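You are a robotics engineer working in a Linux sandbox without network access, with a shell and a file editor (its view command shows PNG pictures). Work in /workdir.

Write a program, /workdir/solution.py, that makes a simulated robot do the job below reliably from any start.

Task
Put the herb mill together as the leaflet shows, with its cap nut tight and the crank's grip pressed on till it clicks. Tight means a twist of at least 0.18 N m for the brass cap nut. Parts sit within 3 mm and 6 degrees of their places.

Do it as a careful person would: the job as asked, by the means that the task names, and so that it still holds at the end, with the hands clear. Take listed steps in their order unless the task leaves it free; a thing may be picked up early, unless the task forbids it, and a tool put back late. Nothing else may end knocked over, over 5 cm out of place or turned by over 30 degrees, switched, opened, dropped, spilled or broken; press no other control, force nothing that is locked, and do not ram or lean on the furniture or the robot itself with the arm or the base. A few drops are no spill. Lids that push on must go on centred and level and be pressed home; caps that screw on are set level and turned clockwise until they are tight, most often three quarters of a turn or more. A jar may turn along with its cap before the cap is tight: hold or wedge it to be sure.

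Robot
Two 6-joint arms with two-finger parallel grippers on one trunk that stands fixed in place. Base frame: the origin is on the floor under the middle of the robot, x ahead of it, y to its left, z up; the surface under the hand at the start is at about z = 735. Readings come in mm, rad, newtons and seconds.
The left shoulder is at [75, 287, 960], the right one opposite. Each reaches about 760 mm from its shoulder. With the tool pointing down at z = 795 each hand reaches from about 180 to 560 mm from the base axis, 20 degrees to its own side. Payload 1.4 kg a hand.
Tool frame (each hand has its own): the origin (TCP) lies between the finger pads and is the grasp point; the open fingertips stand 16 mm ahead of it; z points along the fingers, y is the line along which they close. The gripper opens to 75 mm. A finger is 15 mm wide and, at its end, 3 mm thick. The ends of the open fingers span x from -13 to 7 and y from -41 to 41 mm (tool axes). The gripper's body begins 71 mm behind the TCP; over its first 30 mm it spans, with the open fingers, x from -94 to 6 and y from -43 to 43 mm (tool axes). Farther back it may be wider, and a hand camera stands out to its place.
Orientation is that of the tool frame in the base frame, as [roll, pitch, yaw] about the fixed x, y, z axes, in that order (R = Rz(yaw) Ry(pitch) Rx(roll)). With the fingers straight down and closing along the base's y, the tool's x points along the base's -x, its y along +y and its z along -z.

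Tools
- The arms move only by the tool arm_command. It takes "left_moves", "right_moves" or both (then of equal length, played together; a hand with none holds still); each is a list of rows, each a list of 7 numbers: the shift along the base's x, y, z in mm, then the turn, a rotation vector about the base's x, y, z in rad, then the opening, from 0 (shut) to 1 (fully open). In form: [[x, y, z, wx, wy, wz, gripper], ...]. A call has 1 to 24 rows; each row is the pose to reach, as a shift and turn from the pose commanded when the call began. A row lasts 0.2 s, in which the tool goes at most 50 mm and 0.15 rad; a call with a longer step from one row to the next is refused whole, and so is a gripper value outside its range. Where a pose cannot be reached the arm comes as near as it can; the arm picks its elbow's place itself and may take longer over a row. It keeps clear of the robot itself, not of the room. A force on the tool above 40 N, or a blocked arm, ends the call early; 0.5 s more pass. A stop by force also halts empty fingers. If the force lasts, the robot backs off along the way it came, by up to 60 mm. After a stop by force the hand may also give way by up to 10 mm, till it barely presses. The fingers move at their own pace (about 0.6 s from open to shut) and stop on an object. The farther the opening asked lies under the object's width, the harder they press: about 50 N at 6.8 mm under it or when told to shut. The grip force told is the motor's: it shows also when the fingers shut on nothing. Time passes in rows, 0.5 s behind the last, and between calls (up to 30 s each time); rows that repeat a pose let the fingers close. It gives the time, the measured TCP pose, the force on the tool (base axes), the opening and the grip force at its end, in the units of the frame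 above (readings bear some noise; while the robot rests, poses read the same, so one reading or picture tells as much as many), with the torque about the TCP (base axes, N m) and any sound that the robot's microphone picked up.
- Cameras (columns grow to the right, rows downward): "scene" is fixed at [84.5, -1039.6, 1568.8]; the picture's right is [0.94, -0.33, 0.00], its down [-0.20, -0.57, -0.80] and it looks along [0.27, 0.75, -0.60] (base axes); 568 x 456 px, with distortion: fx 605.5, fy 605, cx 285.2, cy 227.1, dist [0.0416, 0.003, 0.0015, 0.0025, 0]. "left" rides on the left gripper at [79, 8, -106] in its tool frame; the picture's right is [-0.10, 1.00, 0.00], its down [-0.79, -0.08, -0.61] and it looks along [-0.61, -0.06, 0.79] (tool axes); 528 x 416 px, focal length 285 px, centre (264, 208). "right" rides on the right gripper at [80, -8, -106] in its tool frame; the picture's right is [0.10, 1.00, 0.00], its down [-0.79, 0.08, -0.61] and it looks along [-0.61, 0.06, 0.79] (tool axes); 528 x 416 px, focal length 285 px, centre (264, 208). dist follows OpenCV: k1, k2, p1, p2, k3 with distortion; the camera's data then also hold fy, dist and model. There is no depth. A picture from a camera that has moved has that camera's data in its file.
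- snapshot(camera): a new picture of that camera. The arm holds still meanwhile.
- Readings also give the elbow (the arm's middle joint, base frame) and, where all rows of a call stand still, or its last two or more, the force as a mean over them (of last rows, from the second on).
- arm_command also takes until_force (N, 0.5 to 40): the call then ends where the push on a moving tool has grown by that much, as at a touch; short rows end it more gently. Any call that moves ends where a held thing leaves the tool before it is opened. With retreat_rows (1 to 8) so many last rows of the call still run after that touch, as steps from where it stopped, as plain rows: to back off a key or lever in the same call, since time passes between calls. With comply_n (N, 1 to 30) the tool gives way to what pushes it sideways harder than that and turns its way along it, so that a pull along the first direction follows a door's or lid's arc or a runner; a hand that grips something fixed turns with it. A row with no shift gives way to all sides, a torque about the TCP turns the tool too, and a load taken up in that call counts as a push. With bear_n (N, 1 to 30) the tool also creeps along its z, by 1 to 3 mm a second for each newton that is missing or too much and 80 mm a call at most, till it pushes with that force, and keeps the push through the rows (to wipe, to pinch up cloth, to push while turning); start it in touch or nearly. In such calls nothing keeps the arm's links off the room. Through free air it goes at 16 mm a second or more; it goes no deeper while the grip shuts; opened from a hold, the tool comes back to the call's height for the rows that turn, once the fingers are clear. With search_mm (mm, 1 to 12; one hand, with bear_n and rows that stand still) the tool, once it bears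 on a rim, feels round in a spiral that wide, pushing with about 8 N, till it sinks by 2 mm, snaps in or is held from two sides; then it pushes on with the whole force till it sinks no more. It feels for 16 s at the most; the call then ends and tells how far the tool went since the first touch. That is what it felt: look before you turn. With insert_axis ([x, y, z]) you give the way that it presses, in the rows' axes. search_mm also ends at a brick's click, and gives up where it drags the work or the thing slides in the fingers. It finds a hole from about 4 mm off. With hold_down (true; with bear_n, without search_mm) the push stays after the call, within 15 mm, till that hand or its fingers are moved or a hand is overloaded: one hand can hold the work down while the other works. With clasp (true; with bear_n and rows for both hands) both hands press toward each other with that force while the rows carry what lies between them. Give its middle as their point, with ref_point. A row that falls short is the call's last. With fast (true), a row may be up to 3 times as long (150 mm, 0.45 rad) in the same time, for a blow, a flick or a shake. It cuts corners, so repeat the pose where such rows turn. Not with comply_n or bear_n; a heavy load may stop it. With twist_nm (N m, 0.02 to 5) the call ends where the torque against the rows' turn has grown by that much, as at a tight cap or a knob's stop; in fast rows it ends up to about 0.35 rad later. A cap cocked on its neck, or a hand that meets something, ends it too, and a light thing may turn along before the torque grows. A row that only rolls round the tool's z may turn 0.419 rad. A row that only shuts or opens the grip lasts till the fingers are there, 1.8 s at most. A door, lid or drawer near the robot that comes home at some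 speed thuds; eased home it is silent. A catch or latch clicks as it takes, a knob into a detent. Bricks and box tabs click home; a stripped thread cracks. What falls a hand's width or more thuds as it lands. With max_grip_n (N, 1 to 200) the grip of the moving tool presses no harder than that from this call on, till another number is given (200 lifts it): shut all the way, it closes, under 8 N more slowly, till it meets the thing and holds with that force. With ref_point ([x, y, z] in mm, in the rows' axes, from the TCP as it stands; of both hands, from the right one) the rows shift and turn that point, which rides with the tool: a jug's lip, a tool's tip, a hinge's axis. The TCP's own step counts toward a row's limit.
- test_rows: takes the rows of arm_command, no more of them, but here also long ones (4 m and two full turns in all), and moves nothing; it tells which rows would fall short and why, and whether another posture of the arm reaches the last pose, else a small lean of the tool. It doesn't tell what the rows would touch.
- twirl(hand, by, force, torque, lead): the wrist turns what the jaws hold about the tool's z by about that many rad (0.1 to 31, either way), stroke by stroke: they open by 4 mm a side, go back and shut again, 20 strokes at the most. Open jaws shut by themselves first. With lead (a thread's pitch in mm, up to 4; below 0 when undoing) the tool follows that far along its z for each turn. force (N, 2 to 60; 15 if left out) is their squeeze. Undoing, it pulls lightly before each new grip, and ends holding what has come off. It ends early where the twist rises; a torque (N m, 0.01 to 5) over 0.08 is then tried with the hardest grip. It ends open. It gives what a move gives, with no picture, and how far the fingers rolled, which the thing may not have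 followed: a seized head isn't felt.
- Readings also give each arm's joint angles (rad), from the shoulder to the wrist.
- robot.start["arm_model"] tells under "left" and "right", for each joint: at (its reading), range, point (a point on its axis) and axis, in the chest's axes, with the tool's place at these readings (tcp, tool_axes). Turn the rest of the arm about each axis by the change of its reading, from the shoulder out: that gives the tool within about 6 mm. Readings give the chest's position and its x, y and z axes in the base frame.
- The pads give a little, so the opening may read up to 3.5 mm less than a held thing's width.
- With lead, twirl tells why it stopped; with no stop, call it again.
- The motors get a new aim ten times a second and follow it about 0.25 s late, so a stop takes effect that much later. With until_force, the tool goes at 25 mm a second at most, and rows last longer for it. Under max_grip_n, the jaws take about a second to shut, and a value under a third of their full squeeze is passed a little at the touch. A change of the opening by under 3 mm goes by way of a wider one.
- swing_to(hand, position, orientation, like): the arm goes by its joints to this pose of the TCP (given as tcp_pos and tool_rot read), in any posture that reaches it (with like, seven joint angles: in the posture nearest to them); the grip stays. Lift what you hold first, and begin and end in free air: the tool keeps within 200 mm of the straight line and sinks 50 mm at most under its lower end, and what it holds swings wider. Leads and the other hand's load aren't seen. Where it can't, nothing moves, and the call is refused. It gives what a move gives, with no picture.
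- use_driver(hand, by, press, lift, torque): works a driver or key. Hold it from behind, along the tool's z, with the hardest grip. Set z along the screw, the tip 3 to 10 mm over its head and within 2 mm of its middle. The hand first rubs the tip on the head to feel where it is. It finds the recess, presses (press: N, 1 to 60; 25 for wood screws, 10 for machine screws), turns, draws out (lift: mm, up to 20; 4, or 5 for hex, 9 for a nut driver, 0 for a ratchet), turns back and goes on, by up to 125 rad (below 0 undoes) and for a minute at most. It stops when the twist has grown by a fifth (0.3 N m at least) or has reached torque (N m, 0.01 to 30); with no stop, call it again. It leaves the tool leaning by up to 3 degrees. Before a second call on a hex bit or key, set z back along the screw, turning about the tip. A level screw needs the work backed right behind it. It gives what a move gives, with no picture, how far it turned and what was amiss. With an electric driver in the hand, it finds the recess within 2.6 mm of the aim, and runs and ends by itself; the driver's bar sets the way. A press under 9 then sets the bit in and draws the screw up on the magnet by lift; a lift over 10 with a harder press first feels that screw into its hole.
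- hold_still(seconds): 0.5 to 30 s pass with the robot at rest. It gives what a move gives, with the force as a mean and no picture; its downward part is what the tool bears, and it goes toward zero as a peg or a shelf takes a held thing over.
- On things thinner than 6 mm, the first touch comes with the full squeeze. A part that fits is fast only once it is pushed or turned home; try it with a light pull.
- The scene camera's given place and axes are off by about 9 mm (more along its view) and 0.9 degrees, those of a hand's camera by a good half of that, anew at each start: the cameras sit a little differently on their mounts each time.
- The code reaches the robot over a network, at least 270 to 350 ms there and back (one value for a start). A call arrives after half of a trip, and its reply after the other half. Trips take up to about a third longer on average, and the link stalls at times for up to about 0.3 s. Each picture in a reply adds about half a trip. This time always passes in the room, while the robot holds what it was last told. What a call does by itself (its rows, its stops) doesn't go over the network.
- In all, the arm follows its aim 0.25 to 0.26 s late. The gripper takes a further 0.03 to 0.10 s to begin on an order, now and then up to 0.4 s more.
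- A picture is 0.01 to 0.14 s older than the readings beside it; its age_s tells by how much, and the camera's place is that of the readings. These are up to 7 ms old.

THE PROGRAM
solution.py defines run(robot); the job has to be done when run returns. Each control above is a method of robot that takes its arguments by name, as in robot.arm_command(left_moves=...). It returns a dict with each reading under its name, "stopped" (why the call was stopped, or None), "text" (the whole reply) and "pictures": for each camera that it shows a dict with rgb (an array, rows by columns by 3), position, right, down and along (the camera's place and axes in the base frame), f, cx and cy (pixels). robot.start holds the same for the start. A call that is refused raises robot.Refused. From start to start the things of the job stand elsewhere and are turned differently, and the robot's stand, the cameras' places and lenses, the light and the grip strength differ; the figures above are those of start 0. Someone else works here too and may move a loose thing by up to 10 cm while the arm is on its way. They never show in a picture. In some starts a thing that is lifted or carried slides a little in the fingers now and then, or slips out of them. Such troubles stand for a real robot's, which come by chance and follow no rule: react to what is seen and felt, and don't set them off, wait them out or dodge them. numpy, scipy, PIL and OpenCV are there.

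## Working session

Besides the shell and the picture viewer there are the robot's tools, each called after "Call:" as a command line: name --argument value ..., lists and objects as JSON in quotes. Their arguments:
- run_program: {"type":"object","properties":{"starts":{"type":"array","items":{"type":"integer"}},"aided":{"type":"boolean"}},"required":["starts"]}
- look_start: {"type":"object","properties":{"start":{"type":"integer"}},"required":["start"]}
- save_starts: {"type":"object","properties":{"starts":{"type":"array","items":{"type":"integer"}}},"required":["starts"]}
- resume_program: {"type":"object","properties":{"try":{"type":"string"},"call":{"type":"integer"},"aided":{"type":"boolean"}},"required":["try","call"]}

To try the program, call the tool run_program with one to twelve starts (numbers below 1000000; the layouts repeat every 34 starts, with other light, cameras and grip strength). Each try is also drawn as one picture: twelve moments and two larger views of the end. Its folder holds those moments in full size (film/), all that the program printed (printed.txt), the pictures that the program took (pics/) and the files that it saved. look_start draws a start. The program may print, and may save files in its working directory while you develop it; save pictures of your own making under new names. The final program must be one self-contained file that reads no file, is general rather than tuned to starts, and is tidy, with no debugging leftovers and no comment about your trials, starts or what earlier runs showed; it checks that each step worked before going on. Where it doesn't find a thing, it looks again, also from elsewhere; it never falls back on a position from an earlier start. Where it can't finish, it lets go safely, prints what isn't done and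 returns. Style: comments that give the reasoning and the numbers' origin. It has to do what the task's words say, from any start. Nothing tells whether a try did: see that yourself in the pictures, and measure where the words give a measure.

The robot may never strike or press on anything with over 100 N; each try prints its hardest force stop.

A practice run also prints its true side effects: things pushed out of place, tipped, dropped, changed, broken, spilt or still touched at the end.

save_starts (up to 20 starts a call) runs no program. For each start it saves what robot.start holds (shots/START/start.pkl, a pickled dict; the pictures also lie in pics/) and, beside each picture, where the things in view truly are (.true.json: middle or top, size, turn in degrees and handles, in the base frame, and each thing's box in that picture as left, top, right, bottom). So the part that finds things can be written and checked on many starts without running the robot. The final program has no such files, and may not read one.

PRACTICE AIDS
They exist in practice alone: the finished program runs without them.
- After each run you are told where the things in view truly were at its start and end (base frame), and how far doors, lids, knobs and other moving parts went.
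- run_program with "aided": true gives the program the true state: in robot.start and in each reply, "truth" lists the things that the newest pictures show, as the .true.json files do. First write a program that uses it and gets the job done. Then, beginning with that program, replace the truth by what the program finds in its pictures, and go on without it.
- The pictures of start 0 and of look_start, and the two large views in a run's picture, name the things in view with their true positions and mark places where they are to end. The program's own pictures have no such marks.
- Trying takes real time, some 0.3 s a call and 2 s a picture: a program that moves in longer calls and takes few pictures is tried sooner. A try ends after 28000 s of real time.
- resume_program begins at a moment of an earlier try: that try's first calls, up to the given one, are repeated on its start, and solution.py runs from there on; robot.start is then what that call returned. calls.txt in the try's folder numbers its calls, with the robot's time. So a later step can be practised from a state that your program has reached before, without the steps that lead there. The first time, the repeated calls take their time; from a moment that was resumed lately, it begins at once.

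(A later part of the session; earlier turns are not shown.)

```bash
cd /workdir; cat src/g_room.py src/i_hands.py
```

```text
# ---------------------------------------------------------------------------
# The room: what stands where, and how the arms get past it.
# ---------------------------------------------------------------------------

@cache
def hand_spheres(opening):
    """Spheres (x, y, z, radius) in the tool frame that cover a hand. The fingertips are bare
    points; farther back the radius adds room for what isn't known exactly."""
    spheres = []
    for piece, step, radius in zip(finger_pieces(opening), (5, 7, 12) * 2, (0, 2, 5) * 2):
        for a, b in ((0, 2), (1, 3)):
            for left, right in span(piece[[a, b]], piece[[a + 4, b + 4]], step * 1.4):
                spheres += [(*point, radius) for point in span(left, right, step)]
    spheres += [(x, y, -78, 14) for x in span(-88, 0, 15) for y in span(-40, 40, 15)]
    spheres += [(-44, 0, z, 52) for z in (-115, -145)] + [(*point, 16) for point in span((0, 0, -115), (80, 0, -115), 20)]
    return np.array(spheres + [(86, 0, -112, 30)])


def arm_spheres(arm, joints, opening=None, load=None):
    """Centres and radii of spheres that cover an arm, its hand and a load (points in the tool frame)."""
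    shoulder, elbow, forearm, wrist, tool = links(arm.base, joints)
    hand = hand_spheres(round(max(arm.opening, 75 * arm.grip) if opening is None else opening))
    if load is not None:
        hand = np.vstack([hand, np.c_[load, np.zeros(len(load))]])
    centres = [apply(shoulder, span((0, 0, 130), (0, 0, UPPER_ARM), 70)), apply(elbow, span((-60, 0, 0), (-60, 0, 245), 50)),
               apply(wrist, [(0, 0, 0), (-60, 0, 0)]), apply(tool, hand[:, :3])]
    return np.concatenate(centres, -2), np.r_[np.full(11, 50.0), hand[:, 3]]


def load_of(arm):
    """Points all over the held part, in the tool frame. Under a heavy one the arm sags unevenly."""
    if arm.held:
        points = thinned(arm.held.skin, arm.held.radius / 5)
        return apply(arm.hold, np.vstack([points, points - arm.load * UP]) if arm.load else points)


class Room:
    def __init__(self, arms):
        self.arms, self.things = arms, {}
        self.reserved = []      # where the mill is to stand

    def ground(self, points):
        """The height of the table or board under points."""
        if BOARD not in self.things:
            return np.full(points.shape[:-1], BOARD_TOP)
        back = inv(self.things[BOARD].pose)
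        x, y = (points @ back[k, :3] + back[k, 3] for k in (0, 1))
        return TABLE + reduce(np.maximum, (height * ((x > x0) & (x < x1) & (y > y0) & (y < y1)) for x0, x1, y0, y1, height in BOARD_BLOCKS))

    def rested(self, part, T):
        """The pose in which a part comes to rest when it is let down from T: it tips for as
        long as its weight sinks."""
        centre, turn = apply(T, part.balance), T[:3, :3]
        ways = np.vstack([np.zeros(3), turned(2, np.arange(0, 360, 30))[:, :3, 0]])
        for step in np.radians([3, 1, 0.3]):
            for _ in range(40):
                turns = rodrigues(step * ways) @ turn
                skin = centre + (part.skin - part.balance) @ np.swapaxes(turns, 1, 2)
                skin = skin[:, skin[0, :, 2] < skin[0, :, 2].min() + 28]       # nothing higher can touch
                lift = (self.ground(skin) - skin[..., 2]).max(1)
                best = (lift + 0.05 * step * ways.any(1)).argmin()
                turn = turns[best]
                if not best:
                    break
        return pose(centre + lift[best] * UP, turn) @ pose(-part.balance)

    def height(self, part, T):
        """How far a part is above the ground."""
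        skin = apply(T, part.skin)
        return (skin[:, 2] - self.ground(skin)).min()

    def is_flat(self, part, T):
        """Is the ground level under a part and 4 mm around it?"""
        skin = apply(T, part.skin)[:, None] + 4 * turned(2, [0, 90, 180, 270])[:, :3, 0]
        return np.ptp(self.ground(skin)) < 1

    def distance(self, points, parts, reach):
        """From points to the nearest of these parts, or `reach` if that is less."""
        flat = points.reshape(-1, 3)
        nearest = np.full(len(flat), float(reach))
        for part in parts:
            local = apply(inv(self.things[part].pose), flat)
            near = ((local > part.shape.bounds[0] - reach) & (local < part.shape.bounds[1] + reach)).all(1)
            if near.any():
                nearest[near] = np.minimum(nearest[near], part.shape.distance(local[near]))
        return nearest.reshape(points.shape[:-1])

    def fixed_distance(self, points):
        """From points to the robot's stand and arm columns, and to the wall on its left."""
        x, y, z = np.moveaxis(points, -1, 0)
        stand = norm(points - np.clip(points, *STAND))
        column = norm(np.stack([x - 60, np.abs(y) - 300, np.maximum(z - 950, 0)], -1)) - 50
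        wall = (self.things[BOARD].pose[1, 3] + 595 if BOARD in self.things else 470) - y
        return np.minimum(np.minimum(stand, column), wall)

    def clearance(self, arm, joints, opening=None, load=None, snug=(), skip=(), other=None):
        """The least room around an arm, for each of a stack of joint angles. Toward the ground and
        the `snug` parts, whose places the camera will tell exactly, each mm counts as 4."""
        centres, radii = arm_spheres(arm, joints, opening, load)
        parts = [part for part in self.things if part not in skip]
        exact = np.minimum(centres[..., 2] - TABLE, self.distance(centres, [p for p in parts if p in snug or p is BOARD], 80))
        rough = np.minimum(self.fixed_distance(centres), self.distance(centres, [p for p in parts if p not in snug and p is not BOARD], 80))
        room = np.minimum(4 * (exact - radii), rough - radii - 2).min(-1)
        partner = self.arms[arm is self.arms[0]]
        others = arm_spheres(partner, partner.joints if other is None else other, load=load_of(partner))
        return np.minimum(room, apart((centres, radii), others))

    def route(self, arm, start, goal, skip=()):
        """Joint angles that lead to the goal: straight there, or else first up, then over, then down.
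        If that won't do either, the hand also leaves and arrives along its fingers."""
        ends, best = np.array([start, goal]), (-np.inf, None)
        low, high = sorted(forward(arm.base, ends)[:, 2, 3])
        wanted = min(15, self.clearance(arm, ends, load=load_of(arm), skip=skip).min() - 1)
        for back, level in itertools.product((0, 30), [0, min(low + 35, high), *(high + np.array([0, 20, 45, 75, 110, 150, 200]))]):
            tracks = []
            for end in ends:
                behind = inverse(arm.base, forward(arm.base, end) @ at(z=-back))
                track = [end, behind] if back and arm.slack(behind) > 0.02 else [end]
                rises = span(0, max(0, level - forward(arm.base, track[-1])[2, 3]), 30)[1:]
                tracks.append(track + [raised(arm, track[-1], rise) for rise in rises])
            knots = np.array(tracks[0] + tracks[1][::-1])
            if np.isnan(knots).any():
                continue
            path = np.vstack([span(a, b, 0.04) for a, b in zip(knots, knots[1:])])
            room = self.clearance(arm, path, load=load_of(arm), skip=skip)
            tips = forward(arm.base, path)[:, :3, 3]
            aside = np.minimum(norm(tips[:, :2] - tips[0, :2]), norm(tips[:, :2] - tips[-1, :2]))
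            if (room - np.minimum(15, wanted + aside / 3)).min() >= 0:
                return knots[1:]
            best = max(best, (room.min(), knots[1:]), key=lambda found: found[0])
        if best[0] < min(0, wanted):
            raise Trouble("there is no free way for the arm")
        return best[1]


def apart(first, second):
    """The room between one arm's spheres, in any number of postures, and the other's, less 8 mm.
    Of the small spheres every eighth will do."""
    (a, ra), (b, rb) = [(centres[..., few, :], radii[few]) for centres, radii in (first, second)
                        for few in [(radii > 15) | (np.arange(len(radii)) % 8 == 0)]]
    rooms = [(cdist(some, b) - rb).min(1) - ra for some in a.reshape(-1, *a.shape[-2:])]
    return np.reshape(rooms, a.shape[:-1]).min(-1) - 8


def raised(arm, joints, rise):
    """Joint angles for the tool that much higher; where it can't, it leans outward."""
    T = shifted(forward(arm.base, joints), rise * UP)
    side = np.cross(unit((T[:3, 3] - arm.base) * [1, 1, 0]), UP)
    leans = np.radians(np.arange(0, 61, 4))[:, None]
    found = inverse(arm.base, nudged(T, np.c_[0 * leans * side, leans * side]))
    good = (arm.slack(found) > min(0.05, arm.slack(joints) - 0.01)) & (np.abs(found - joints).max(1) < 1.5)
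    return found[good.argmax()] if good.any() else np.full(6, np.nan)


# ---------------------------------------------------------------------------
# Handling: looking, picking and setting down.
# ---------------------------------------------------------------------------

def lever(source, to):
    """Turns a nudge about one pose's origin into the same nudge about another's."""
    out = np.eye(6)
    out[:3, 3:] = np.cross(to[:3, 3] - source[:3, 3], np.eye(3))
    return out


def hold_known(arm, doubt):
    """A held part can slide along the pads by `doubt` mm and swivel about the line between them,
    but hardly move otherwise."""
    axes = np.kron(np.eye(2), arm.tool[:3, :3].T) @ lever(arm.tool @ arm.hold, arm.tool @ pose(PADS))
    return axes.T @ np.diag(np.r_[doubt, 0.5, doubt, np.radians([1, 1.5 * doubt, 1 + doubt])] ** -2.0) @ axes


def loosen(fit, part):
    """Half hidden by the fingers, a part's distance and tilt come out wrong by up to 3 mm and 2
    degrees, and alike each time. This doubt is added to the fit's own."""
    middle = fit.pose @ pose(part.middle)
    sight = unit(middle[:3, 3] - fit.view.eye)
    doubt = np.linalg.inv(spread(0.1, 0.1, 2, 2))
    doubt[:3, :3] += 3 ** 2 * np.outer(sight, sight)
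    share = np.linalg.inv(np.eye(6) + fit.weight @ lever(middle, fit.pose) @ doubt @ lever(middle, fit.pose).T)
    fit.weight, fit.pull = share @ fit.weight, share @ fit.pull
    return fit


class Hands(Scout):
    def __init__(self, robot):
        super().__init__(robot)
        self.shunned = {}       # per part, further costs of the holds that have been tried

    def relocate(self, arm, part, reach, doubt):
        """Measures a loose part anew, from where the hand is. Its height is known best from
        the ground it lies on, and so is its tilt where that ground is flat."""
        thing, view = self.things[part], self.look(arm)
        flat = self.room.is_flat(part, thing.pose) and self.room.height(part, thing.pose) < 12
        expected = self.room.rested(part, thing.pose) if flat else pose(thing.pose[:3, 3] * [1, 1, 0] + thing.guess[2, 3] * UP, thing.guess[:3, :3])
        known = spread(max(doubt, 4), 2.5, 0.7 if flat else 6, 8 if len(part.spins) < 24 or tilt_of(expected) > 60 else 0.5)
        fit = self.match(view, part, thing.pose, known, reach, np.linspace(-doubt, doubt, 5), expected=expected)
        if fit.share < 0.45:
            raise Trouble(f"the {part.name} is not where it was")
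        thing.pose = fit.pose

    def in_hand(self, arm, first=False):
        """Measures how the part sits between the fingers. Later pictures would only repeat the
        first one's errors, so they count only where the outline fits clearly better elsewhere."""
        view, part = self.look(arm), arm.held
        T, known = view.tool @ arm.anchor, hold_known(arm, 0.8)
        slid = self.match(view, part, T, hold_known(arm, 5), 14, beside=self.mounted)
        fit = self.match(view, part, T, known, beside=self.mounted)
        if slid.share > max(0.6, fit.share + 0.15):
            say("SLID", gap(slid.pose, T) * D6, fit.share, slid.share, true_miss(part))
            fit, known, first = slid, hold_known(arm, 5), True
        if first and fit.share > 0.5:
            loosen(fit, part)
            T = nudged(T, np.linalg.solve(fit.weight + known, fit.weight @ gap(fit.pose, T) + fit.pull))
            arm.hold = arm.anchor = nudged(np.eye(4), gap(inv(view.tool) @ T, np.eye(4)))
        self.things[part].pose = arm.tool @ arm.hold
        return fit

    def take(self, part, hop):
        """Takes hold of a part. Gives False if the plan no longer suits its pose."""
        arm, thing = hop.arm, self.things[part]
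        self.park(self.other(arm))
        arm.grip, planned = 1.0, thing.pose @ hop.grasp
        self.go(arm, inverse(arm.base, planned @ at(z=-70)))
        self.relocate(arm, part, 40, 12)
        tool = thing.pose @ hop.grasp
        say("found off by", gap(tool, planned) * D6)
        off, above = gap(tool, planned), shifted(tool, overlap(part, thing.pose) * way_out(tool))
        if norm(off[:2]) > 14 or norm(off[3:]) > np.radians(12) or arm.slack(inverse(arm.base, np.array([tool, above]))).min() < 0:
            return False
        arm.grip = open_for(hop.grip) / 75
        arm.line(above)
        self.relocate(arm, part, 12, 2)
        tool = thing.pose @ hop.grasp
        arm.poise(tool, PADS, 8)
        self.relocate(arm, part, 8, 1)
        arm.touch_down(thing.pose @ hop.grasp, PADS)
        self.relocate(arm, part, 8, 1)
        off = gap(thing.pose @ hop.grasp, arm.tool) * D6
        arm.set_grip(0, max_grip_n=200)
        if not hop.grip.width - 5 < arm.opening < hop.grip.width + 3:
            raise Trouble(f"the fingers missed the {part.name}")
        # The fingers bring the part to their middle.
        hold = inv(arm.tool) @ thing.pose
        arm.held, arm.width, arm.load, arm.clicked = part, arm.opening, part.weight, False
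        arm.hold = arm.anchor = shifted(hold, -apply(hold @ hop.grasp, PADS) * [0, 1, 0])
        say("took", off, arm.opening)
        return True

    def lift(self, arm):
        arm.line(shifted(arm.tool, (25 + arm.load) * UP), 6 if arm.load else 10, free=not arm.load)
        before = arm.hold
        fit = self.in_hand(arm, first=True)
        say("lifted", fit.share, gap(arm.hold, before) * D6)

    def let_go(self, arm, rise):
        part = arm.held
        self.things[part].pose = arm.tool @ arm.hold
        arm.load = 0.0
        arm.ease()
        arm.set_grip(min(75, arm.opening + 12))
        arm.held = None
        arm.line(shifted(arm.tool, rise * way_out(arm.tool)), 10, free=False)

    def set_down(self, arm, T):
        part = arm.held
        self.go(arm, inverse(arm.base, shifted(T, (25 + part.weight) * UP) @ inv(arm.hold)))
        self.in_hand(arm)
        arm.line(shifted(T, (12 + part.weight) * UP) @ inv(arm.hold), 6)
        arm.line(shifted(T, -7 * UP) @ inv(arm.hold), 3, free=False)
        self.let_go(arm, overlap(part, T))
        self.things[part] = Thing(part, self.room.rested(part, self.things[part].pose))

    def put_aside(self, arm):
        """Sets the held part down on the handiest free place, tilted if the hand can't get there otherwise."""
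        part = arm.held
        stops = np.array([T @ spin for T in stops_for(self.room, part) for spin in part.spins[::2]]).reshape(-1, 4, 4)
        for tilt in part.rights * np.array([0, -0.5, 0.5, -1, 1]) if len(stops) else ():
            poses = stops @ inv(arm.hold) @ pose(PADS) @ turned(1, tilt) @ pose(-PADS) @ arm.hold
            poses[:, 2, 3] += apply(stops, part.shape.cloud)[..., 2].min(1) - apply(poses, part.shape.cloud)[..., 2].min(1)
            tools, kept = poses @ inv(arm.hold), self.things.pop(part)
            cost = pose_costs(self.room, arm, [tools, shifted(tools, 35 * UP)], min(75, arm.opening + 12))
            self.things[part] = kept
            if np.isfinite(cost.min()):
                return self.set_down(arm, poses[(cost + norm(gap(tools, arm.tool)[:, 3:])).argmin()])
        raise Trouble(f"there is no free place for the {part.name}")

    def move(self, part, goals):
        self.set_down(*self.fetch(part, goals, overlap(part), spare=False))

    def make_room(self, part):
        """Moves the loose neighbour that keeps the hands from a part, if there is one."""
        def best_hold():
            return hold_costs(self.room, part, T, overlap(part, T), True, self.mounted)[..., lifts(part)].min()
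        T, middle = self.things[part].pose, self.things[part].middle
        if np.isfinite(best_hold()):
            return
        costs = {}
        for other in PARTS:
            if other not in (part, *self.mounted) and norm(self.things[other].middle - middle) < 220:
                kept = self.things.pop(other)
                costs[other], self.things[other] = best_hold() + norm(kept.middle - middle) / 50, kept
        if np.isfinite(min(costs.values(), default=np.inf)):
            other = min(costs, key=costs.get)
            say("== make room", other.name)
            self.room.reserved.append(T)
            stops = stops_for(self.room, other)
            self.room.reserved.pop()
            self.move(other, stops)

    def fetch(self, part, goals, rise, allowed=True, spare=True):
        """Takes a part in a hold that suits one of the goal poses, setting it down on the way
        as often as that needs. Gives the arm and that pose."""
        for _ in range(8):
            self.find(part)
            if spare:
                self.make_room(part)
            shun = self.shunned.setdefault(part, np.zeros((2, len(part.spins), len(part.grips))))
            hop = plan_hop(self.room, part, goals, rise, self.mounted, allowed, np.where(lifts(part), shun, np.inf))
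            # Should this hold fail, the next try will be from another side.
            holds = part.spins[:, None] @ np.array([grip.tool for grip in part.grips])
            shun[self.arms.index(hop.arm)] += 1.5 * np.exp(-norm(gap(holds, hop.grasp)[..., 3:]) ** 2 / 0.3)
            say("==", part.name, hop.arm.hand, "lean", hop.grip.lean, "final", hop.final, hop.cost, hop.to[:3, 3])
            if not self.take(part, hop):
                continue
            self.lift(hop.arm)
            shun[:] = 0
            off = gap(hop.arm.hold @ hop.grasp @ pose(PADS), pose(PADS))
            if hop.final and norm(off[:3]) < 4 and norm(off[3:]) < np.radians(6):
                return hop.arm, hop.to
            self.put_aside(hop.arm) if hop.final else self.set_down(hop.arm, hop.to)
        raise Trouble(f"the {part.name} does not sit well in the fingers")
```

```bash
cd /workdir; cat src/j_stack.py; cat dl.py fk2.py log.sh e19.py dev_head.py
```

```text
# ---------------------------------------------------------------------------
# The stack on the mill. One camera can't tell a part that is higher from one that is nearer,
# so the idle hand watches from the side.
# ---------------------------------------------------------------------------

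def step(parent, play, tilt, gate, hover, offset=(0, 0)):
    """parent: what guides a part; play and tilt: how loosely (mm, degrees). Heights of the part's
    underside in the mill: where it meets its guide, and where it is brought to."""
    return SimpleNamespace(parent=parent, play=play, tilt=tilt, gate=gate, hover=hover, offset=offset)


STEPS = {SCREEN: step(MILL, 0.3, 0.5, 83.6, 98), RING: step(MILL, 0.3, 0.5, 73.6, 95),
         CONE: step(MILL, 0.4, 1.2, 83.6, 102), HOPPER: step(RING, 0.5, 0.7, 91.2, 195),
         LID: step(CONE, 0.25, 1.0, 161.6, 196), SPACER: step(CONE, 0.35, 1.5, 161.6, 196),
         CRANK: step(CONE, 0.7, 2.5, 168.6, 196), NUT: step(CONE, 0.4, 1.5, 182.6, 197),
         GRIP: step(CRANK, 0.5, 2.0, 187, 202, (PIN, 0)), BOX: step(MILL, 0.8, 1.0, 11, 32, (0, -49.6))}
RING_TOP = RING.seat + 30.4     # the cone has this mouth to pass before it meets its post
THREAD, PITCH = 6.3, 1.0        # how far the nut screws down, and how far in a turn
BOX_OUT = 60.0      # this far out, the box hangs in its opening, and the hand that holds it is 25 mm from the hopper


class Stack(Hands):
    def __init__(self, robot):
        super().__init__(robot)
        self.unscrewed, self.drawn = THREAD, BOX_OUT        # how far the nut and the box still have to go
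        self.snapped = False        # has the grip clicked?
        self.perched = False        # was the part that was last checked seen on its way in?

    def floor_of(self, part):
        return part.seat + self.unscrewed * (part is NUT)

    def place_of(self, part, yaw=None, height=None):
        """Where a part sits on its guide, or is on its way there; `yaw` counts from the guide's.
        Let go, the crank droops by 15 degrees over the shaft's shoulder; the nut's last 3 mm level it."""
        how = STEPS[part]
        guide = self.things[how.parent].pose
        yaw = yaw_of(inv(guide) @ self.things[part].pose) if yaw is None else yaw
        T = guide @ at(*how.offset, (self.floor_of(part) if height is None else height) - how.parent.seat, yaw)
        if part is CRANK and height is None and CRANK in self.mounted:
            return T @ at(10) @ turned(1, min(15, 4.5 * self.unscrewed)) @ at(-10)
        return T @ at(y=-self.drawn * (part is BOX))

    def miss_of(self, part):
        """How a part lies against its place, in the place's axes (mm, degrees)."""
        return gap(inv(self.place_of(part)) @ self.things[part].pose, np.eye(4)) * np.r_[1, 1, 1, np.degrees([1, 1, 1])]

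    def move_stack(self, T):
        by = gap(T @ inv(self.things[MILL].pose), np.eye(4))
        for part in self.mounted:
            self.things[part].pose = nudged(np.eye(4), by) @ self.things[part].pose

    def stack_view(self, arm, moves, unsure=None):
        """A picture in which the stack has been found. Either the stack is moved to where this camera
        sees it, or the camera to where the stack is."""
        view, mill = self.look(arm), self.things[MILL].pose
        for each in self.arms:
            if each.held:
                self.things[each.held].pose = each.tool @ each.hold
        view.blockers = [(thing.part.shape, thing.pose) for thing in self.things.values()
                         if thing.part is unsure or thing.part not in (*self.mounted, BOARD)]
        stack = Group([(part.shape, inv(mill) @ self.things[part].pose) for part in self.mounted if part is not unsure])
        fit = view.seek(stack, mill, spread(6, 6, 1.2, 2), 30, (-8, 0, 8))
        if moves and fit.share < 0.36:      # someone may have moved the mill
            wide = view.seek(stack, mill, spread(40, 4, 1.2, 10), 64, (-60, -30, 0, 30, 60))
            fit = wide if wide.share > 0.6 else fit
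        if fit.share < 0.36 or fit.length < 150:
            say("stack not seen", arm.hand, fit.share, fit.length)
        elif moves:
            self.move_stack(fit.pose)
        else:
            by = mill @ inv(fit.pose)
            view.camera, view.tool = by @ view.camera, by @ view.tool
        return view

    def measure(self, arms, unsure=None):
        """Refines the poses of the mill, the parts on it and the part in the first arm's hand from a
        picture of each arm, by least squares. The second camera's own place is left open; an
        `unsure` part is left out. Gives the pictures."""
        worker, held = arms[0], arms[0].held
        parts = [part for part in self.mounted if part is not unsure] + [held] * bool(held)
        terms, sightings, views, shares = [], [], [], {}

        def add(weight, offset, pull=np.zeros(6), robust=False, **blocks):
            rows = np.zeros((6, 6 * len(parts) + 6))
            for index, block in blocks.values():
                rows[:, 6 * index:6 * index + 6] += block
            terms.append((rows, weight, weight @ offset - pull, offset, robust))

        for arm in arms:
            views.append(self.stack_view(arm, arm is worker, unsure))
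            for part in parts[:-1] if held and arm is worker else parts:
                T = self.things[part].pose
                if part is held:
                    fit = self.match(views[-1], part, T, spread(2.5, 2.5, 2, 3), 5)
                else:
                    fit = self.match(views[-1], part, T, spread(1.2, 1.0, 0.5 if part is MILL else 1 + STEPS[part].tilt, 2), 4)
                if fit.length > (200 if part is MILL else 2.5 * min(part.radius, 40)):
                    shares[part] = max(shares.get(part, 0), fit.share)
                    if fit.share > 0.6:
                        sightings.append((part, fit, arm is not worker))
        self.shares = {p.name[-4:]: int(100 * s) for p, s in shares.items() if p in (MILL, CONE, CRANK, held) or s < 0.5}

        for part, fit, aside in sightings:
            T = self.things[part].pose
            add(fit.weight * min(1, (fit.share - 0.45) / 0.3), gap(T, fit.pose), fit.pull, True, own=(parts.index(part), np.eye(6)),
                camera=(len(parts), aside * lever(self.things[MILL].pose, T)))
        add(spread(3, 3, 1, 1), np.zeros(6), own=(len(parts), np.eye(6)))
        for k, part in enumerate(parts):
            T = self.things[part].pose
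            if part is MILL:
                add(spread(3, 3, 1, 1), np.zeros(6), own=(k, np.eye(6)))
            elif part is held:
                add(hold_known(worker, 1.5), gap(T, worker.tool @ worker.anchor), own=(k, np.eye(6)))
            else:
                how = STEPS[part]
                play = 4 if part is BOX and self.drawn else how.play
                add(spread(play, 0.3 + how.tilt / 4, how.tilt, 5), gap(T, self.place_of(part)), own=(k, np.eye(6)),
                    guide=(parts.index(how.parent), -lever(self.things[how.parent].pose, T)))
        change = np.zeros(6 * len(parts) + 6)
        for _ in range(6):
            trust = [1 / (1 + robust * (rows @ change + offset) @ weight @ (rows @ change + offset) / 12)
                     for rows, weight, _, offset, robust in terms]
            change = -np.linalg.solve(sum(t * rows.T @ weight @ rows for t, (rows, weight, *_) in zip(trust, terms)),
                                      sum(t * rows.T @ pull for t, (rows, _, pull, *_) in zip(trust, terms)))
        for part, own in zip(parts, change.reshape(-1, 6)):
            self.things[part].pose = nudged(self.things[part].pose, own)
        if held:
            worker.hold = nudged(np.eye(4), gap(inv(worker.tool) @ self.things[held].pose, np.eye(4)))
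            worker.anchor = nudged(worker.anchor, 0.3 * gap(worker.hold, worker.anchor))
        return views

    def watch(self, worker, target, postures):
        """Brings the idle hand to where it sees a point from the side, clear of the working
        arm in these postures. Gives the arms whose cameras are of use."""
        arm = self.other(worker)
        turn, dip, far = np.array(list(itertools.product(range(-75, 76, 15), (15, 25, 35, 45), (240, 270, 310, 360)))).T
        yaw = heading(target - arm.base) + turn
        tools = tool_at([0, 0, 0], yaw, 60 - dip)
        sight = (turned(2, yaw) @ turned(1, dip))[:, :3, 0]
        joints = inverse(arm.base, shifted(tools, target - far[:, None] * sight - apply(tools, arm.mount[:3, 3])))
        poor = worker.tool[:3, 1] if worker.held and worker.held.radius < SMALL else worker.tool[:3, :3] @ worker.mount[:3, 2]
        cost = far / 60 + np.abs(dip - 25) / 15 + 5 * np.cos(np.radians(yaw - heading(poor))) ** 2
        cost[arm.slack(joints) < 0.12] = np.inf
        arm.grip = 1.0
        for k in np.argsort(cost)[:np.isfinite(cost).sum()]:
            # The robot keeps its arms up to 50 mm farther apart than the spheres do.
            if all(self.room.clearance(arm, joints[k], 75, other=posture) > 12
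                   and apart(arm_spheres(arm, joints[k], 75), arm_spheres(worker, posture)) > 60 for posture in postures):
                try:
                    self.go(arm, joints[k])
                    return [worker, arm]
                except Trouble:
                    if arm.adrift:
                        self.park(arm)
        return [worker]

    def height_of(self, arm):
        """Of the held part's underside, in the mill."""
        return (inv(self.place_of(arm.held, 0, 0)) @ arm.tool @ arm.hold)[2, 3]

    def approach(self, arm, goal):
        """Brings the held part over its guide, and the other hand to watch. goal: the part's pose
        at a height. Gives the arms whose cameras are of use."""
        part, how = arm.held, STEPS[arm.held]
        self.go(arm, inverse(arm.base, goal(how.hover) @ inv(arm.hold)))
        self.in_hand(arm)
        lowest = inverse(arm.base, goal(part.seat) @ inv(arm.hold))
        arms = self.watch(arm, goal(how.gate + 10)[:3, 3], [arm.joints, lowest])
        self.measure(arms)
        return arms

    def line_up(self, arms, goal, gate, within=0.6, nose=np.zeros(3)):
        """Sets the wrist so that the shoulder's arc will lead the held part's nose through the gate."""
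        arm, astray, above = arms[0], np.inf, 0
        for count in range(5):
            point, target = apply(arm.hold, nose), apply(goal(gate), nose)
            if count < 3 and (astray > 4 or above > 15):
                arm.poise(goal(gate) @ inv(arm.hold), point, 6)
            else:
                if above < 2.5:
                    arm.dip(point, target[2] + 6)
                arm.take_aim(point, target)
            self.measure(arms)
            point, target = apply(arm.hold, nose), apply(goal(gate), nose)
            joints, rates = arm.steered(point, target)
            astray, above = norm((joints - arm.joints)[3:5] * rates[3:5]), apply(arm.tool, point)[2] - target[2]
            say("aim", self.miss_of(arm.held)[:5], astray, self.shares, true_miss(arm.held))
            if astray < within:
                break
        else:
            arm.take_aim(point, target)
        return point, target

    def press(self, arm, goal, floor):
        """Lowers the held part till it comes to rest. It goes in steps of 13 mm, so that the soft
        arm presses with under 10 N where it hangs."""
        height = np.inf
        while self.height_of(arm) < height - 4 and not arm.clicked:
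            height = self.height_of(arm)
            arm.line(goal(max(height - 13, floor - 7)) @ inv(arm.hold), 3, free=False)

    def feel_key(self, arm, goal):
        """Turns a part that rests on its lugs or its square a little each way till it drops in.
        Steps of 7 degrees can't skip the 9 degrees of play."""
        seat = arm.held.seat
        for turn in (7, -7, 14, -14):
            height = self.height_of(arm)
            arm.line(goal(seat - 3) @ turned(2, turn) @ inv(arm.hold), 2.5, free=False)
            say("key", turn, height - seat, self.height_of(arm) - seat, true_miss(arm.held))
            if self.height_of(arm) < max(height - 2.5, seat + 2.5):
                arm.hold, arm.anchor = arm.hold @ turned(2, -turn), arm.anchor @ turned(2, -turn)
                return self.press(arm, goal, seat)

    def thread(self, arms, goal):
        """Lowers the held part to where it comes to rest. Where it hangs, it is lifted and aimed
        anew; if it hangs there again, it is aimed a little to each side in turn."""
        arm = arms[0]
        part, how = arm.held, STEPS[arm.held]
        floor, gate, aside = self.floor_of(part), how.gate, np.zeros(3)
        if how.hover - gate > 25:
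            arm.line(goal(gate + 16) @ inv(arm.hold), 5)
        # A grip that hangs again and again is askew in the fingers, and had better be taken anew.
        for count in range(4 if part is GRIP else 8):
            if count:
                # A nut that has taken to its thread would lift the shaft, so it is lifted least.
                arm.line(goal(max(gate, self.height_of(arm)) + (4 if part is NUT else 8)) @ inv(arm.hold), 4, free=False)
                self.in_hand(arm)
            if part is CONE and self.height_of(arm) > RING_TOP - 3:
                self.line_up(arms, goal, RING_TOP, 1.2)
                arm.line(goal(gate + 3) @ inv(arm.hold), 3, free=False)
            point, target = self.line_up(arms, lambda height: shifted(goal(height), aside), gate)
            arm.dip(point, target[2] - 5, free=False)
            self.press(arm, goal, floor)
            self.measure(arms)
            say("pressed", self.miss_of(part), arm.force, self.shares, true_miss(part))
            if part in (RING, CRANK) and 4 < self.height_of(arm) - floor < 9.5:
                self.feel_key(arm, goal)
                self.measure(arms)
            over = self.height_of(arm) - floor
            # What has got well onto the shaft or the pin, but sticks in the hand's hold, goes on when let go.
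            enough = how.gate - floor - 8 if part in (LID, SPACER, GRIP) else 2.5 if part is NUT else 3.5
            if (part is GRIP and arm.clicked) or (-8 < over < enough and norm(self.miss_of(part)[:2]) < 4.5 + 2 * (part is GRIP)):
                return
            # On the shaft it would drag the shaft along with each new aim.
            gate = how.gate if how.parent in (CONE, CRANK) else np.clip(floor + over, floor + 3, how.gate)
            aside = apply(turned(2, 137 * count), (1.5 * (count > 0), 0, 0))
        raise Trouble(f"the {part.name} does not go down to its seat")

    def sits(self, arms, part):
        """How far short of its place a part is: its outline is tried at each 3 mm along its way in.
        Infinite if it fits nowhere."""
        views, how = self.measure(arms, part), STEPS[part]
        place, way = self.place_of(part), (0, -1, 0) if part is BOX else UP
        best = (0.5, np.inf, place)
        for short in range(-9 if part is BOX and self.drawn else 0, 31 if part is BOX else int(how.gate - part.seat) + 10, 3):
            T = place @ pose(short * np.array(way))
            fits = [self.match(view, part, T, spread(how.play + 0.7, 1, how.tilt + 0.7, 5), 3) for view in views]
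            share = sum(fit.share * fit.length for fit in fits) / (sum(fit.length for fit in fits) + 10) + 0.08 * (short == 0)
            clearest = max(fits, key=lambda fit: fit.share * fit.length).pose
            best = max(best, (share, apply(inv(place), clearest[:3, 3]) @ way, clearest), key=lambda found: found[0])
        self.things[part] = Thing(part, best[2])
        self.perched = np.isfinite(best[1])
        say("sits?", part.name, best[0], best[1], self.miss_of(part), true_miss(part))
        return best[1]

    def is_in(self, arms, part):
        """Is a part where it should be when let go? The box need only have entered its opening, and
        the grip be on its pin."""
        return self.sits(arms, part) < (11 if part in (BOX, GRIP) else 2.8)

    def bring(self, part):
        """Fetches a part. Gives the arm, and the part's pose over its seat at a height."""
        how = STEPS[part]
        seats = np.array([grip.seats for grip in part.grips])
        arm, T = self.fetch(part, [self.place_of(part, 0)], how.hover - self.floor_of(part), seats)
        yaw = yaw_of(inv(self.things[how.parent].pose) @ T)
        return arm, lambda height: self.place_of(part, yaw, height)

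    def leave(self, arms):
        part = arms[0].held
        self.let_go(arms[0], overlap(part))
        self.mounted.append(part)
        if not self.is_in(arms, part):
            raise Trouble(f"the {part.name} does not sit in its place")

    def overlook(self, part):
        """Brings the left hand over a part of the stack, and the right one to its side."""
        arm, place = self.arms[0], self.things[MILL].pose[:3, 3]
        top = max(apply(self.things[each].pose, each.shape.cloud)[:, 2].max() for each in self.mounted)
        self.park(self.arms[1])
        arm.grip = 1.0
        if part is BOX:
            tool = self.things[MILL].pose @ tool_at((0, -165, 100), 90, 25)
        else:
            tool = tool_at((*place[:2], max(top + 40, 915)), heading(place - arm.base), 10)
        self.go(arm, inverse(arm.base, tool))
        return self.watch(arm, self.place_of(part)[:3, 3], [arm.joints])

    def put_on(self, part):
        arm, goal = self.bring(part)
        arms = self.approach(arm, goal)
        self.thread(arms, goal)
        self.leave(arms)


import glob,os
for f in sorted(glob.glob('/workdir/src/*.py')): exec(compile(open(f).read(),f,'exec'))
from dv import load,snaps,mos
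import pickle,time
BYNAME={p.name:p for p in PARTS+[MILL]}
def truth(L):
    T={}
    for n,k,r in L:
        for t in r.get('truth',[]): T[t['name']]=t
    return T
def tpose(t):
    P=BYNAME[t['name']]; T=at(*t['centre'],t['yaw'])
    return T@pose(-P.middle)
def views(L):
    A={h:Arm(SimpleNamespace(start=L[0][2]),h) for h in BASES}; out=[]
    for i,(n,k,r) in enumerate(L):
        if 'left_opening' in r:
            for a in A.values(): a.read(r)
        if n=='snapshot' and k['camera']!='scene':
            v=View(A[k['camera']],r['pictures'][k['camera']]); v.tag=k.get('tag',''); v.i=i; out.append(v)
    return A,out
def show(v,items,out=400,half=None,text='',gamma=0.7):
    U=[v.project(apply(T,v.outline(sh,T)[0])) for sh,T in items]
    if len(U[0])==0: c=v.centre; half=264
    else: lo,hi=U[0].min(0),U[0].max(0); c=(lo+hi)/2; half=half or (hi-lo).max()/2+12
    k=out/(2*half); M=np.array([[-k,0,out/2+k*(c[0]-0.5)],[0,-k,out/2+k*(c[1]-0.5)]])
    im=cv2.warpAffine(np.ascontiguousarray(v.rgb[:,:,::-1]),M,(out,out),flags=cv2.INTER_CUBIC); im=(255*(im/255.)**gamma).astype(np.uint8)
    for u,col in zip(U,[(0,255,0),(255,255,0),(255,0,255),(0,128,255)]*5):
        for p in u: cv2.circle(im,tuple(np.round((out/2-k*(p-c))*16).astype(int).tolist()),10,col,-1,cv2.LINE_AA,4)
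    cv2.putText(im,text,(4,14),0,0.5,(0,255,255),1); return im

ALL={p.name:p for p in globals().values() if isinstance(p,Part)}
class Run:
    def __init__(s,d):
        d=sorted(glob.glob(d))[-1]; s.d=d; s.L=load(d); s.N,s.S=pickle.load(open(d+'/notes.pkl','rb'))
    def view(s,i):
        n,k,r=s.L[i]; h=k['camera']; st=s.L[0][2]
        a=Arm(SimpleNamespace(start={**st,'pictures':{h:r['pictures'][h]}}),h)
        a.read([x[2] for x in s.L[:i] if 'left_opening' in x[2]][-1])
        ns=[n for n in s.N if n['i']==i]
        if ns: a.errors,a.mount,a.motor=ns[0]['errors'],ns[0]['mount'],ns[0]['motor']
        v=View(a,r['pictures'][h]); v.notes=ns; (vars(v).update(camera=ns[-1]['camera'],tool=ns[-1]['tool']) if ns and 'camera' in ns[-1] else 0); v.truth={t['name']:t for t in r.get('truth',[])}; v.i=i; return v
    def draw(s,i,part=None,half=None,out=420,plain=False,gamma=0.7):
        v=s.view(i); U=[]
        for n in v.notes:
            v.blockers=[(ALL[b].shape,B) for b,B in n['blockers']]; U.append((n['part'],v.project(apply(n['pose'],v.outline(ALL[n['part']].shape,n['pose'])[0])),n))
        sel=[u for u in U if part is None or part in u[0]]
        if sel: n=sel[0][2]; u=v.project(apply(n['pose'],ALL[n['part']].shape.cloud)); u=np.clip(u,0,[528,416]); c=(u.min(0)+u.max(0))/2; half=half or np.ptp(u,axis=0).max()/2+15
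        else: c=v.centre; half=half or 264
        k=out/(2*half); M=np.array([[-k,0,out/2+k*(c[0]-0.5)],[0,-k,out/2+k*(c[1]-0.5)]])
        im=cv2.warpAffine(np.ascontiguousarray(v.rgb[:,:,::-1]),M,(out,out),flags=cv2.INTER_CUBIC); im=(255*(im/255.)**gamma).astype(np.uint8)
        if not plain:
            for (_,u,_),col in zip(U,[(0,255,0),(255,255,0),(255,0,255),(0,128,255)]*5):
                for p in u: cv2.circle(im,tuple(np.round((out/2-k*(p-c))*16).astype(int).tolist()),8,col,-1,cv2.LINE_AA,4)
        cv2.putText(im,f"{i} "+' '.join(f"{u[2]['share']:.2f}" for u in U),(4,14),0,0.5,(0,255,255),1); return im

def world(R,key,cls=None):
    st=R.S[key]; L=R.L; last=[r for n,k,r in L[:st['call']+1] if 'left_opening' in r][-1]
    start={**last,'pictures':L[0][2]['pictures']}
    for p in start['pictures'].values(): p.setdefault('rgb',None)
    W=(cls or Stack)(SimpleNamespace(start=start))
    for a,d in zip(W.arms,st['arms']): vars(a).update(d); a.held=ALL.get(a.held); a.read(start)
    for n,T in st['things'].items(): W.things[ALL[n]]=Thing(ALL[n],T)
    W.mounted=[ALL[n] for n in st['mounted']]; return W
def say(*a): print(*a)
def note(*a): pass
np.set_printoptions(precision=1, suppress=True, linewidth=200)
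def why(W,arm,J,opening=None,load=None):
    c,r=arm_spheres(arm,J,opening,load); o=W.other(arm)
    d={p.name[-5:]:round(float((W.room.distance(c,[p],80)-r).min()),1) for p in W.things}
    d['fixed']=round(float((W.room.fixed_distance(c)-r).min()),1); d['table']=round(float((c[:,2]-735-r).min()),1); d['other']=round(float(apart((c,r),arm_spheres(o,park_of(o)))),1)
    return {k:v for k,v in d.items() if v<4}
def holds_why(W,P,T=None,least=-0.1):
    T=W.things[P].pose if T is None else T
    for a in W.arms:
      for sp in P.spins:
        for k,g in enumerate(P.grips):
            t=T@sp@g.tool; J=inverse(a.base,np.array([t,shifted(t,overlap(P,T)*way_out(t)),t@at(z=-70)])); s=a.slack(J)
            if s[0]>least: print(a.hand[0],k,g.lean,g.width,'slack',s.round(2),[why(W,a,j,o) if not np.isnan(j).any() else None for j,o in zip(J,[open_for(g)]*2+[75])])
# sets a fake job up at a given step, with the earlier parts teleported into the mill
exec(open('/workdir/fake.py').read().split("if __name__")[0])
os.chdir('/tmp/fk')
def setup(st,upto,mill=True):
    r=Tap(Fake(st)); W=Job(r); W.explore()
    if mill: W.place_mill()
    for P in PARTS:
        if P is upto: break
        W.things[P]=Thing(P,W.place_of(P,0)); W.mounted.append(P); W.things[P].pose=W.place_of(P,0)
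    return W
def why(W,arm,J,opening=None,load=None,snug=()):
    c,r=arm_spheres(arm,J,opening,load); o=W.other(arm)
    d={p.name:round(float((W.room.distance(c,[p],80)-r).min()),1) for p in W.things}
    d['fixed']=round(float((W.room.fixed_distance(c)-r).min()),1); d['table']=round(float((c[:,2]-735-r).min()),1); d['other']=round(float(apart((c,r),arm_spheres(o,o.joints))),1)
    return {k:v for k,v in d.items() if v<4}
def holds_why(W,P,T=None,sel=lambda g:True):
    T=W.things[P].pose if T is None else T
    for a in W.arms:
      for sp in P.spins:
        for k,g in enumerate(P.grips):
            if not sel(g): continue
            t=T@sp@g.tool; J=inverse(a.base,np.array([t,shifted(t,overlap(P,T)*way_out(t)),t@at(z=-70)])); s=a.slack(J)
            if s[0]>-0.15: print(a.hand,k,g.lean,g.width,'slack',s,J[s.argmin()],[why(W,a,j,open_for(g)) if not np.isnan(j).any() else None for j in J])
# log.sh dirglob from-pattern width [grep -v pattern]
for d in $1; do echo "#### $d"; grep -v "head pan" $d/say.txt | sed 's/array//g; s/np.float64//g; s/, \+/,/g; s/\[ \+/[/g; s/  \+/ /g; s/(.TRUE.,(/T/g' | sed -n "/${2:-.}/,\$p" | grep -v "${4:-zzzz}" | cut -c1-${3:-200}; done
final_run=run
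def run(robot):
    robot=Tap(robot)
    try:
        final_run(robot)
        if TAP.truth:
            for P in PARTS: say('END',P.name,*true_miss(P)[1:])
    except Exception: say('Error',traceback.format_exc()[-900:])
    robot.save()


import pickle, time, traceback
np.set_printoptions(precision=1, suppress=True, linewidth=200)
KNOWN = {'arm_model', 't', 'text', 'stopped', 'pictures', 'truth', 'taken'}
class Tap:
    def __init__(s, robot):
        global TAP
        TAP = s; s.t0 = time.time(); s.r = robot; s.start = STATE['start'] if STATE else robot.start; s.Refused = robot.Refused; s.log = [('start', {}, s.start)]
        s.truth = {t['name']: t for t in robot.start.get('truth', [])}; s.notes = []; s.lines = []; s.states = {}
    def __getattr__(s, name):
        def call(**k):
            try: r = getattr(s.r, name)(**k)
            except s.Refused as e:
                s.log.append((name, k, {'refused': str(e)})); say('REFUSED', name, e); raise
            s.log.append((name, k, {**r, 'pictures': {h: {**p, 'rgb': None, 'png': cv2.imencode('.png', np.asarray(p['rgb']))[1]} for h, p in r.get('pictures', {}).items() if name == 'snapshot'}}))
            for t in r.get('truth', []): s.truth[t['name']] = t
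            if len(s.log) % 200 == 0: s.flush()
            odd = [f'{a}: {b}' for a, b in r.items() if a not in KNOWN and not a.startswith(('left_', 'right_', 'chest', 'head', 'stops so', 'hardest')) and 'joints allow' not in a]
            if name != 'test_rows' and (r.get('stopped') or odd): say('  !!', name, r.get('stopped'), odd)
            return r
        return call
    done = 0
    def flush(s):
        pickle.dump(s.log[s.done:], open(f'log{s.done:05d}.pkl', 'wb')); s.log[s.done:] = [None] * (len(s.log) - s.done); s.done = len(s.log)
    def save(s):
        s.flush(); pickle.dump((s.notes, s.states), open('notes.pkl', 'wb'))
        open('say.txt', 'w').write('\n'.join(s.lines) + '\n')
    def keep(s, key, W):
        s.states[key] = dict(call=len(s.log) - 1, offset=STATE['call'] if STATE else 0, arms=[{k: (v.name if isinstance(v, Part) else v) for k, v in vars(a).items() if k not in ('robot', 'reply')} for a in W.arms],
            things={p.name: t.pose for p, t in W.things.items()}, mounted=[p.name for p in W.mounted], truth=dict(s.truth))
    def restore(s, W, st):
        N = {p.name: p for p in globals().values() if isinstance(p, Part)}
        for a, d in zip(W.arms, st['arms']): vars(a).update(d); a.held = N.get(a.held); a.read(s.start)
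        for n, T in st['things'].items(): W.things[N[n]] = Thing(N[n], T)
        W.mounted = [N[n] for n in st['mounted']]; s.truth = {**st['truth'], **s.truth}
def say(*a):
    TAP.lines.append(f"[{len(TAP.log) - 1} {time.time() - TAP.t0:.0f}/{time.process_time():.0f}] " + ' '.join(f'{x:.2f}' if isinstance(x, float) else str(x) for x in a))
def note(kind, view, part, T, fit):
    TAP.notes.append(dict(i=len(TAP.log) - 1, hand=view.arm.hand, part=part.name, T=T, pose=fit.pose, share=fit.share, length=fit.length, weight=fit.weight,
        camera=view.camera, tool=view.tool, errors=view.arm.errors, motor=view.motor, held=view.arm.held is part, mount=view.arm.mount, blockers=[([p.name for p in globals().values() if isinstance(p, Part) and p.shape is sh][0], B) for sh, B in view.blockers]))
D6=np.array([1,1,1,57.3,57.3,57.3])
def tpose(t,P): return at(*t['centre'],t['yaw'])@pose(-P.middle)
def true_miss(P):
    if not TAP.truth: return ''
    t,m=TAP.truth[P.name],TAP.truth['mill body']; return 'TRUE',apply(turned(2,-m['yaw']),np.array(t['centre'])-m['centre'])+[0,0,MILL.middle[2]-P.middle[2]-P.seat],wrap(t['yaw']-m['yaw']),t['tilt']

def true_place(P):
    t=TAP.truth.get(P.name); return ('TRUE',t['centre'],t['yaw'],t['tilt']) if t else ''
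```

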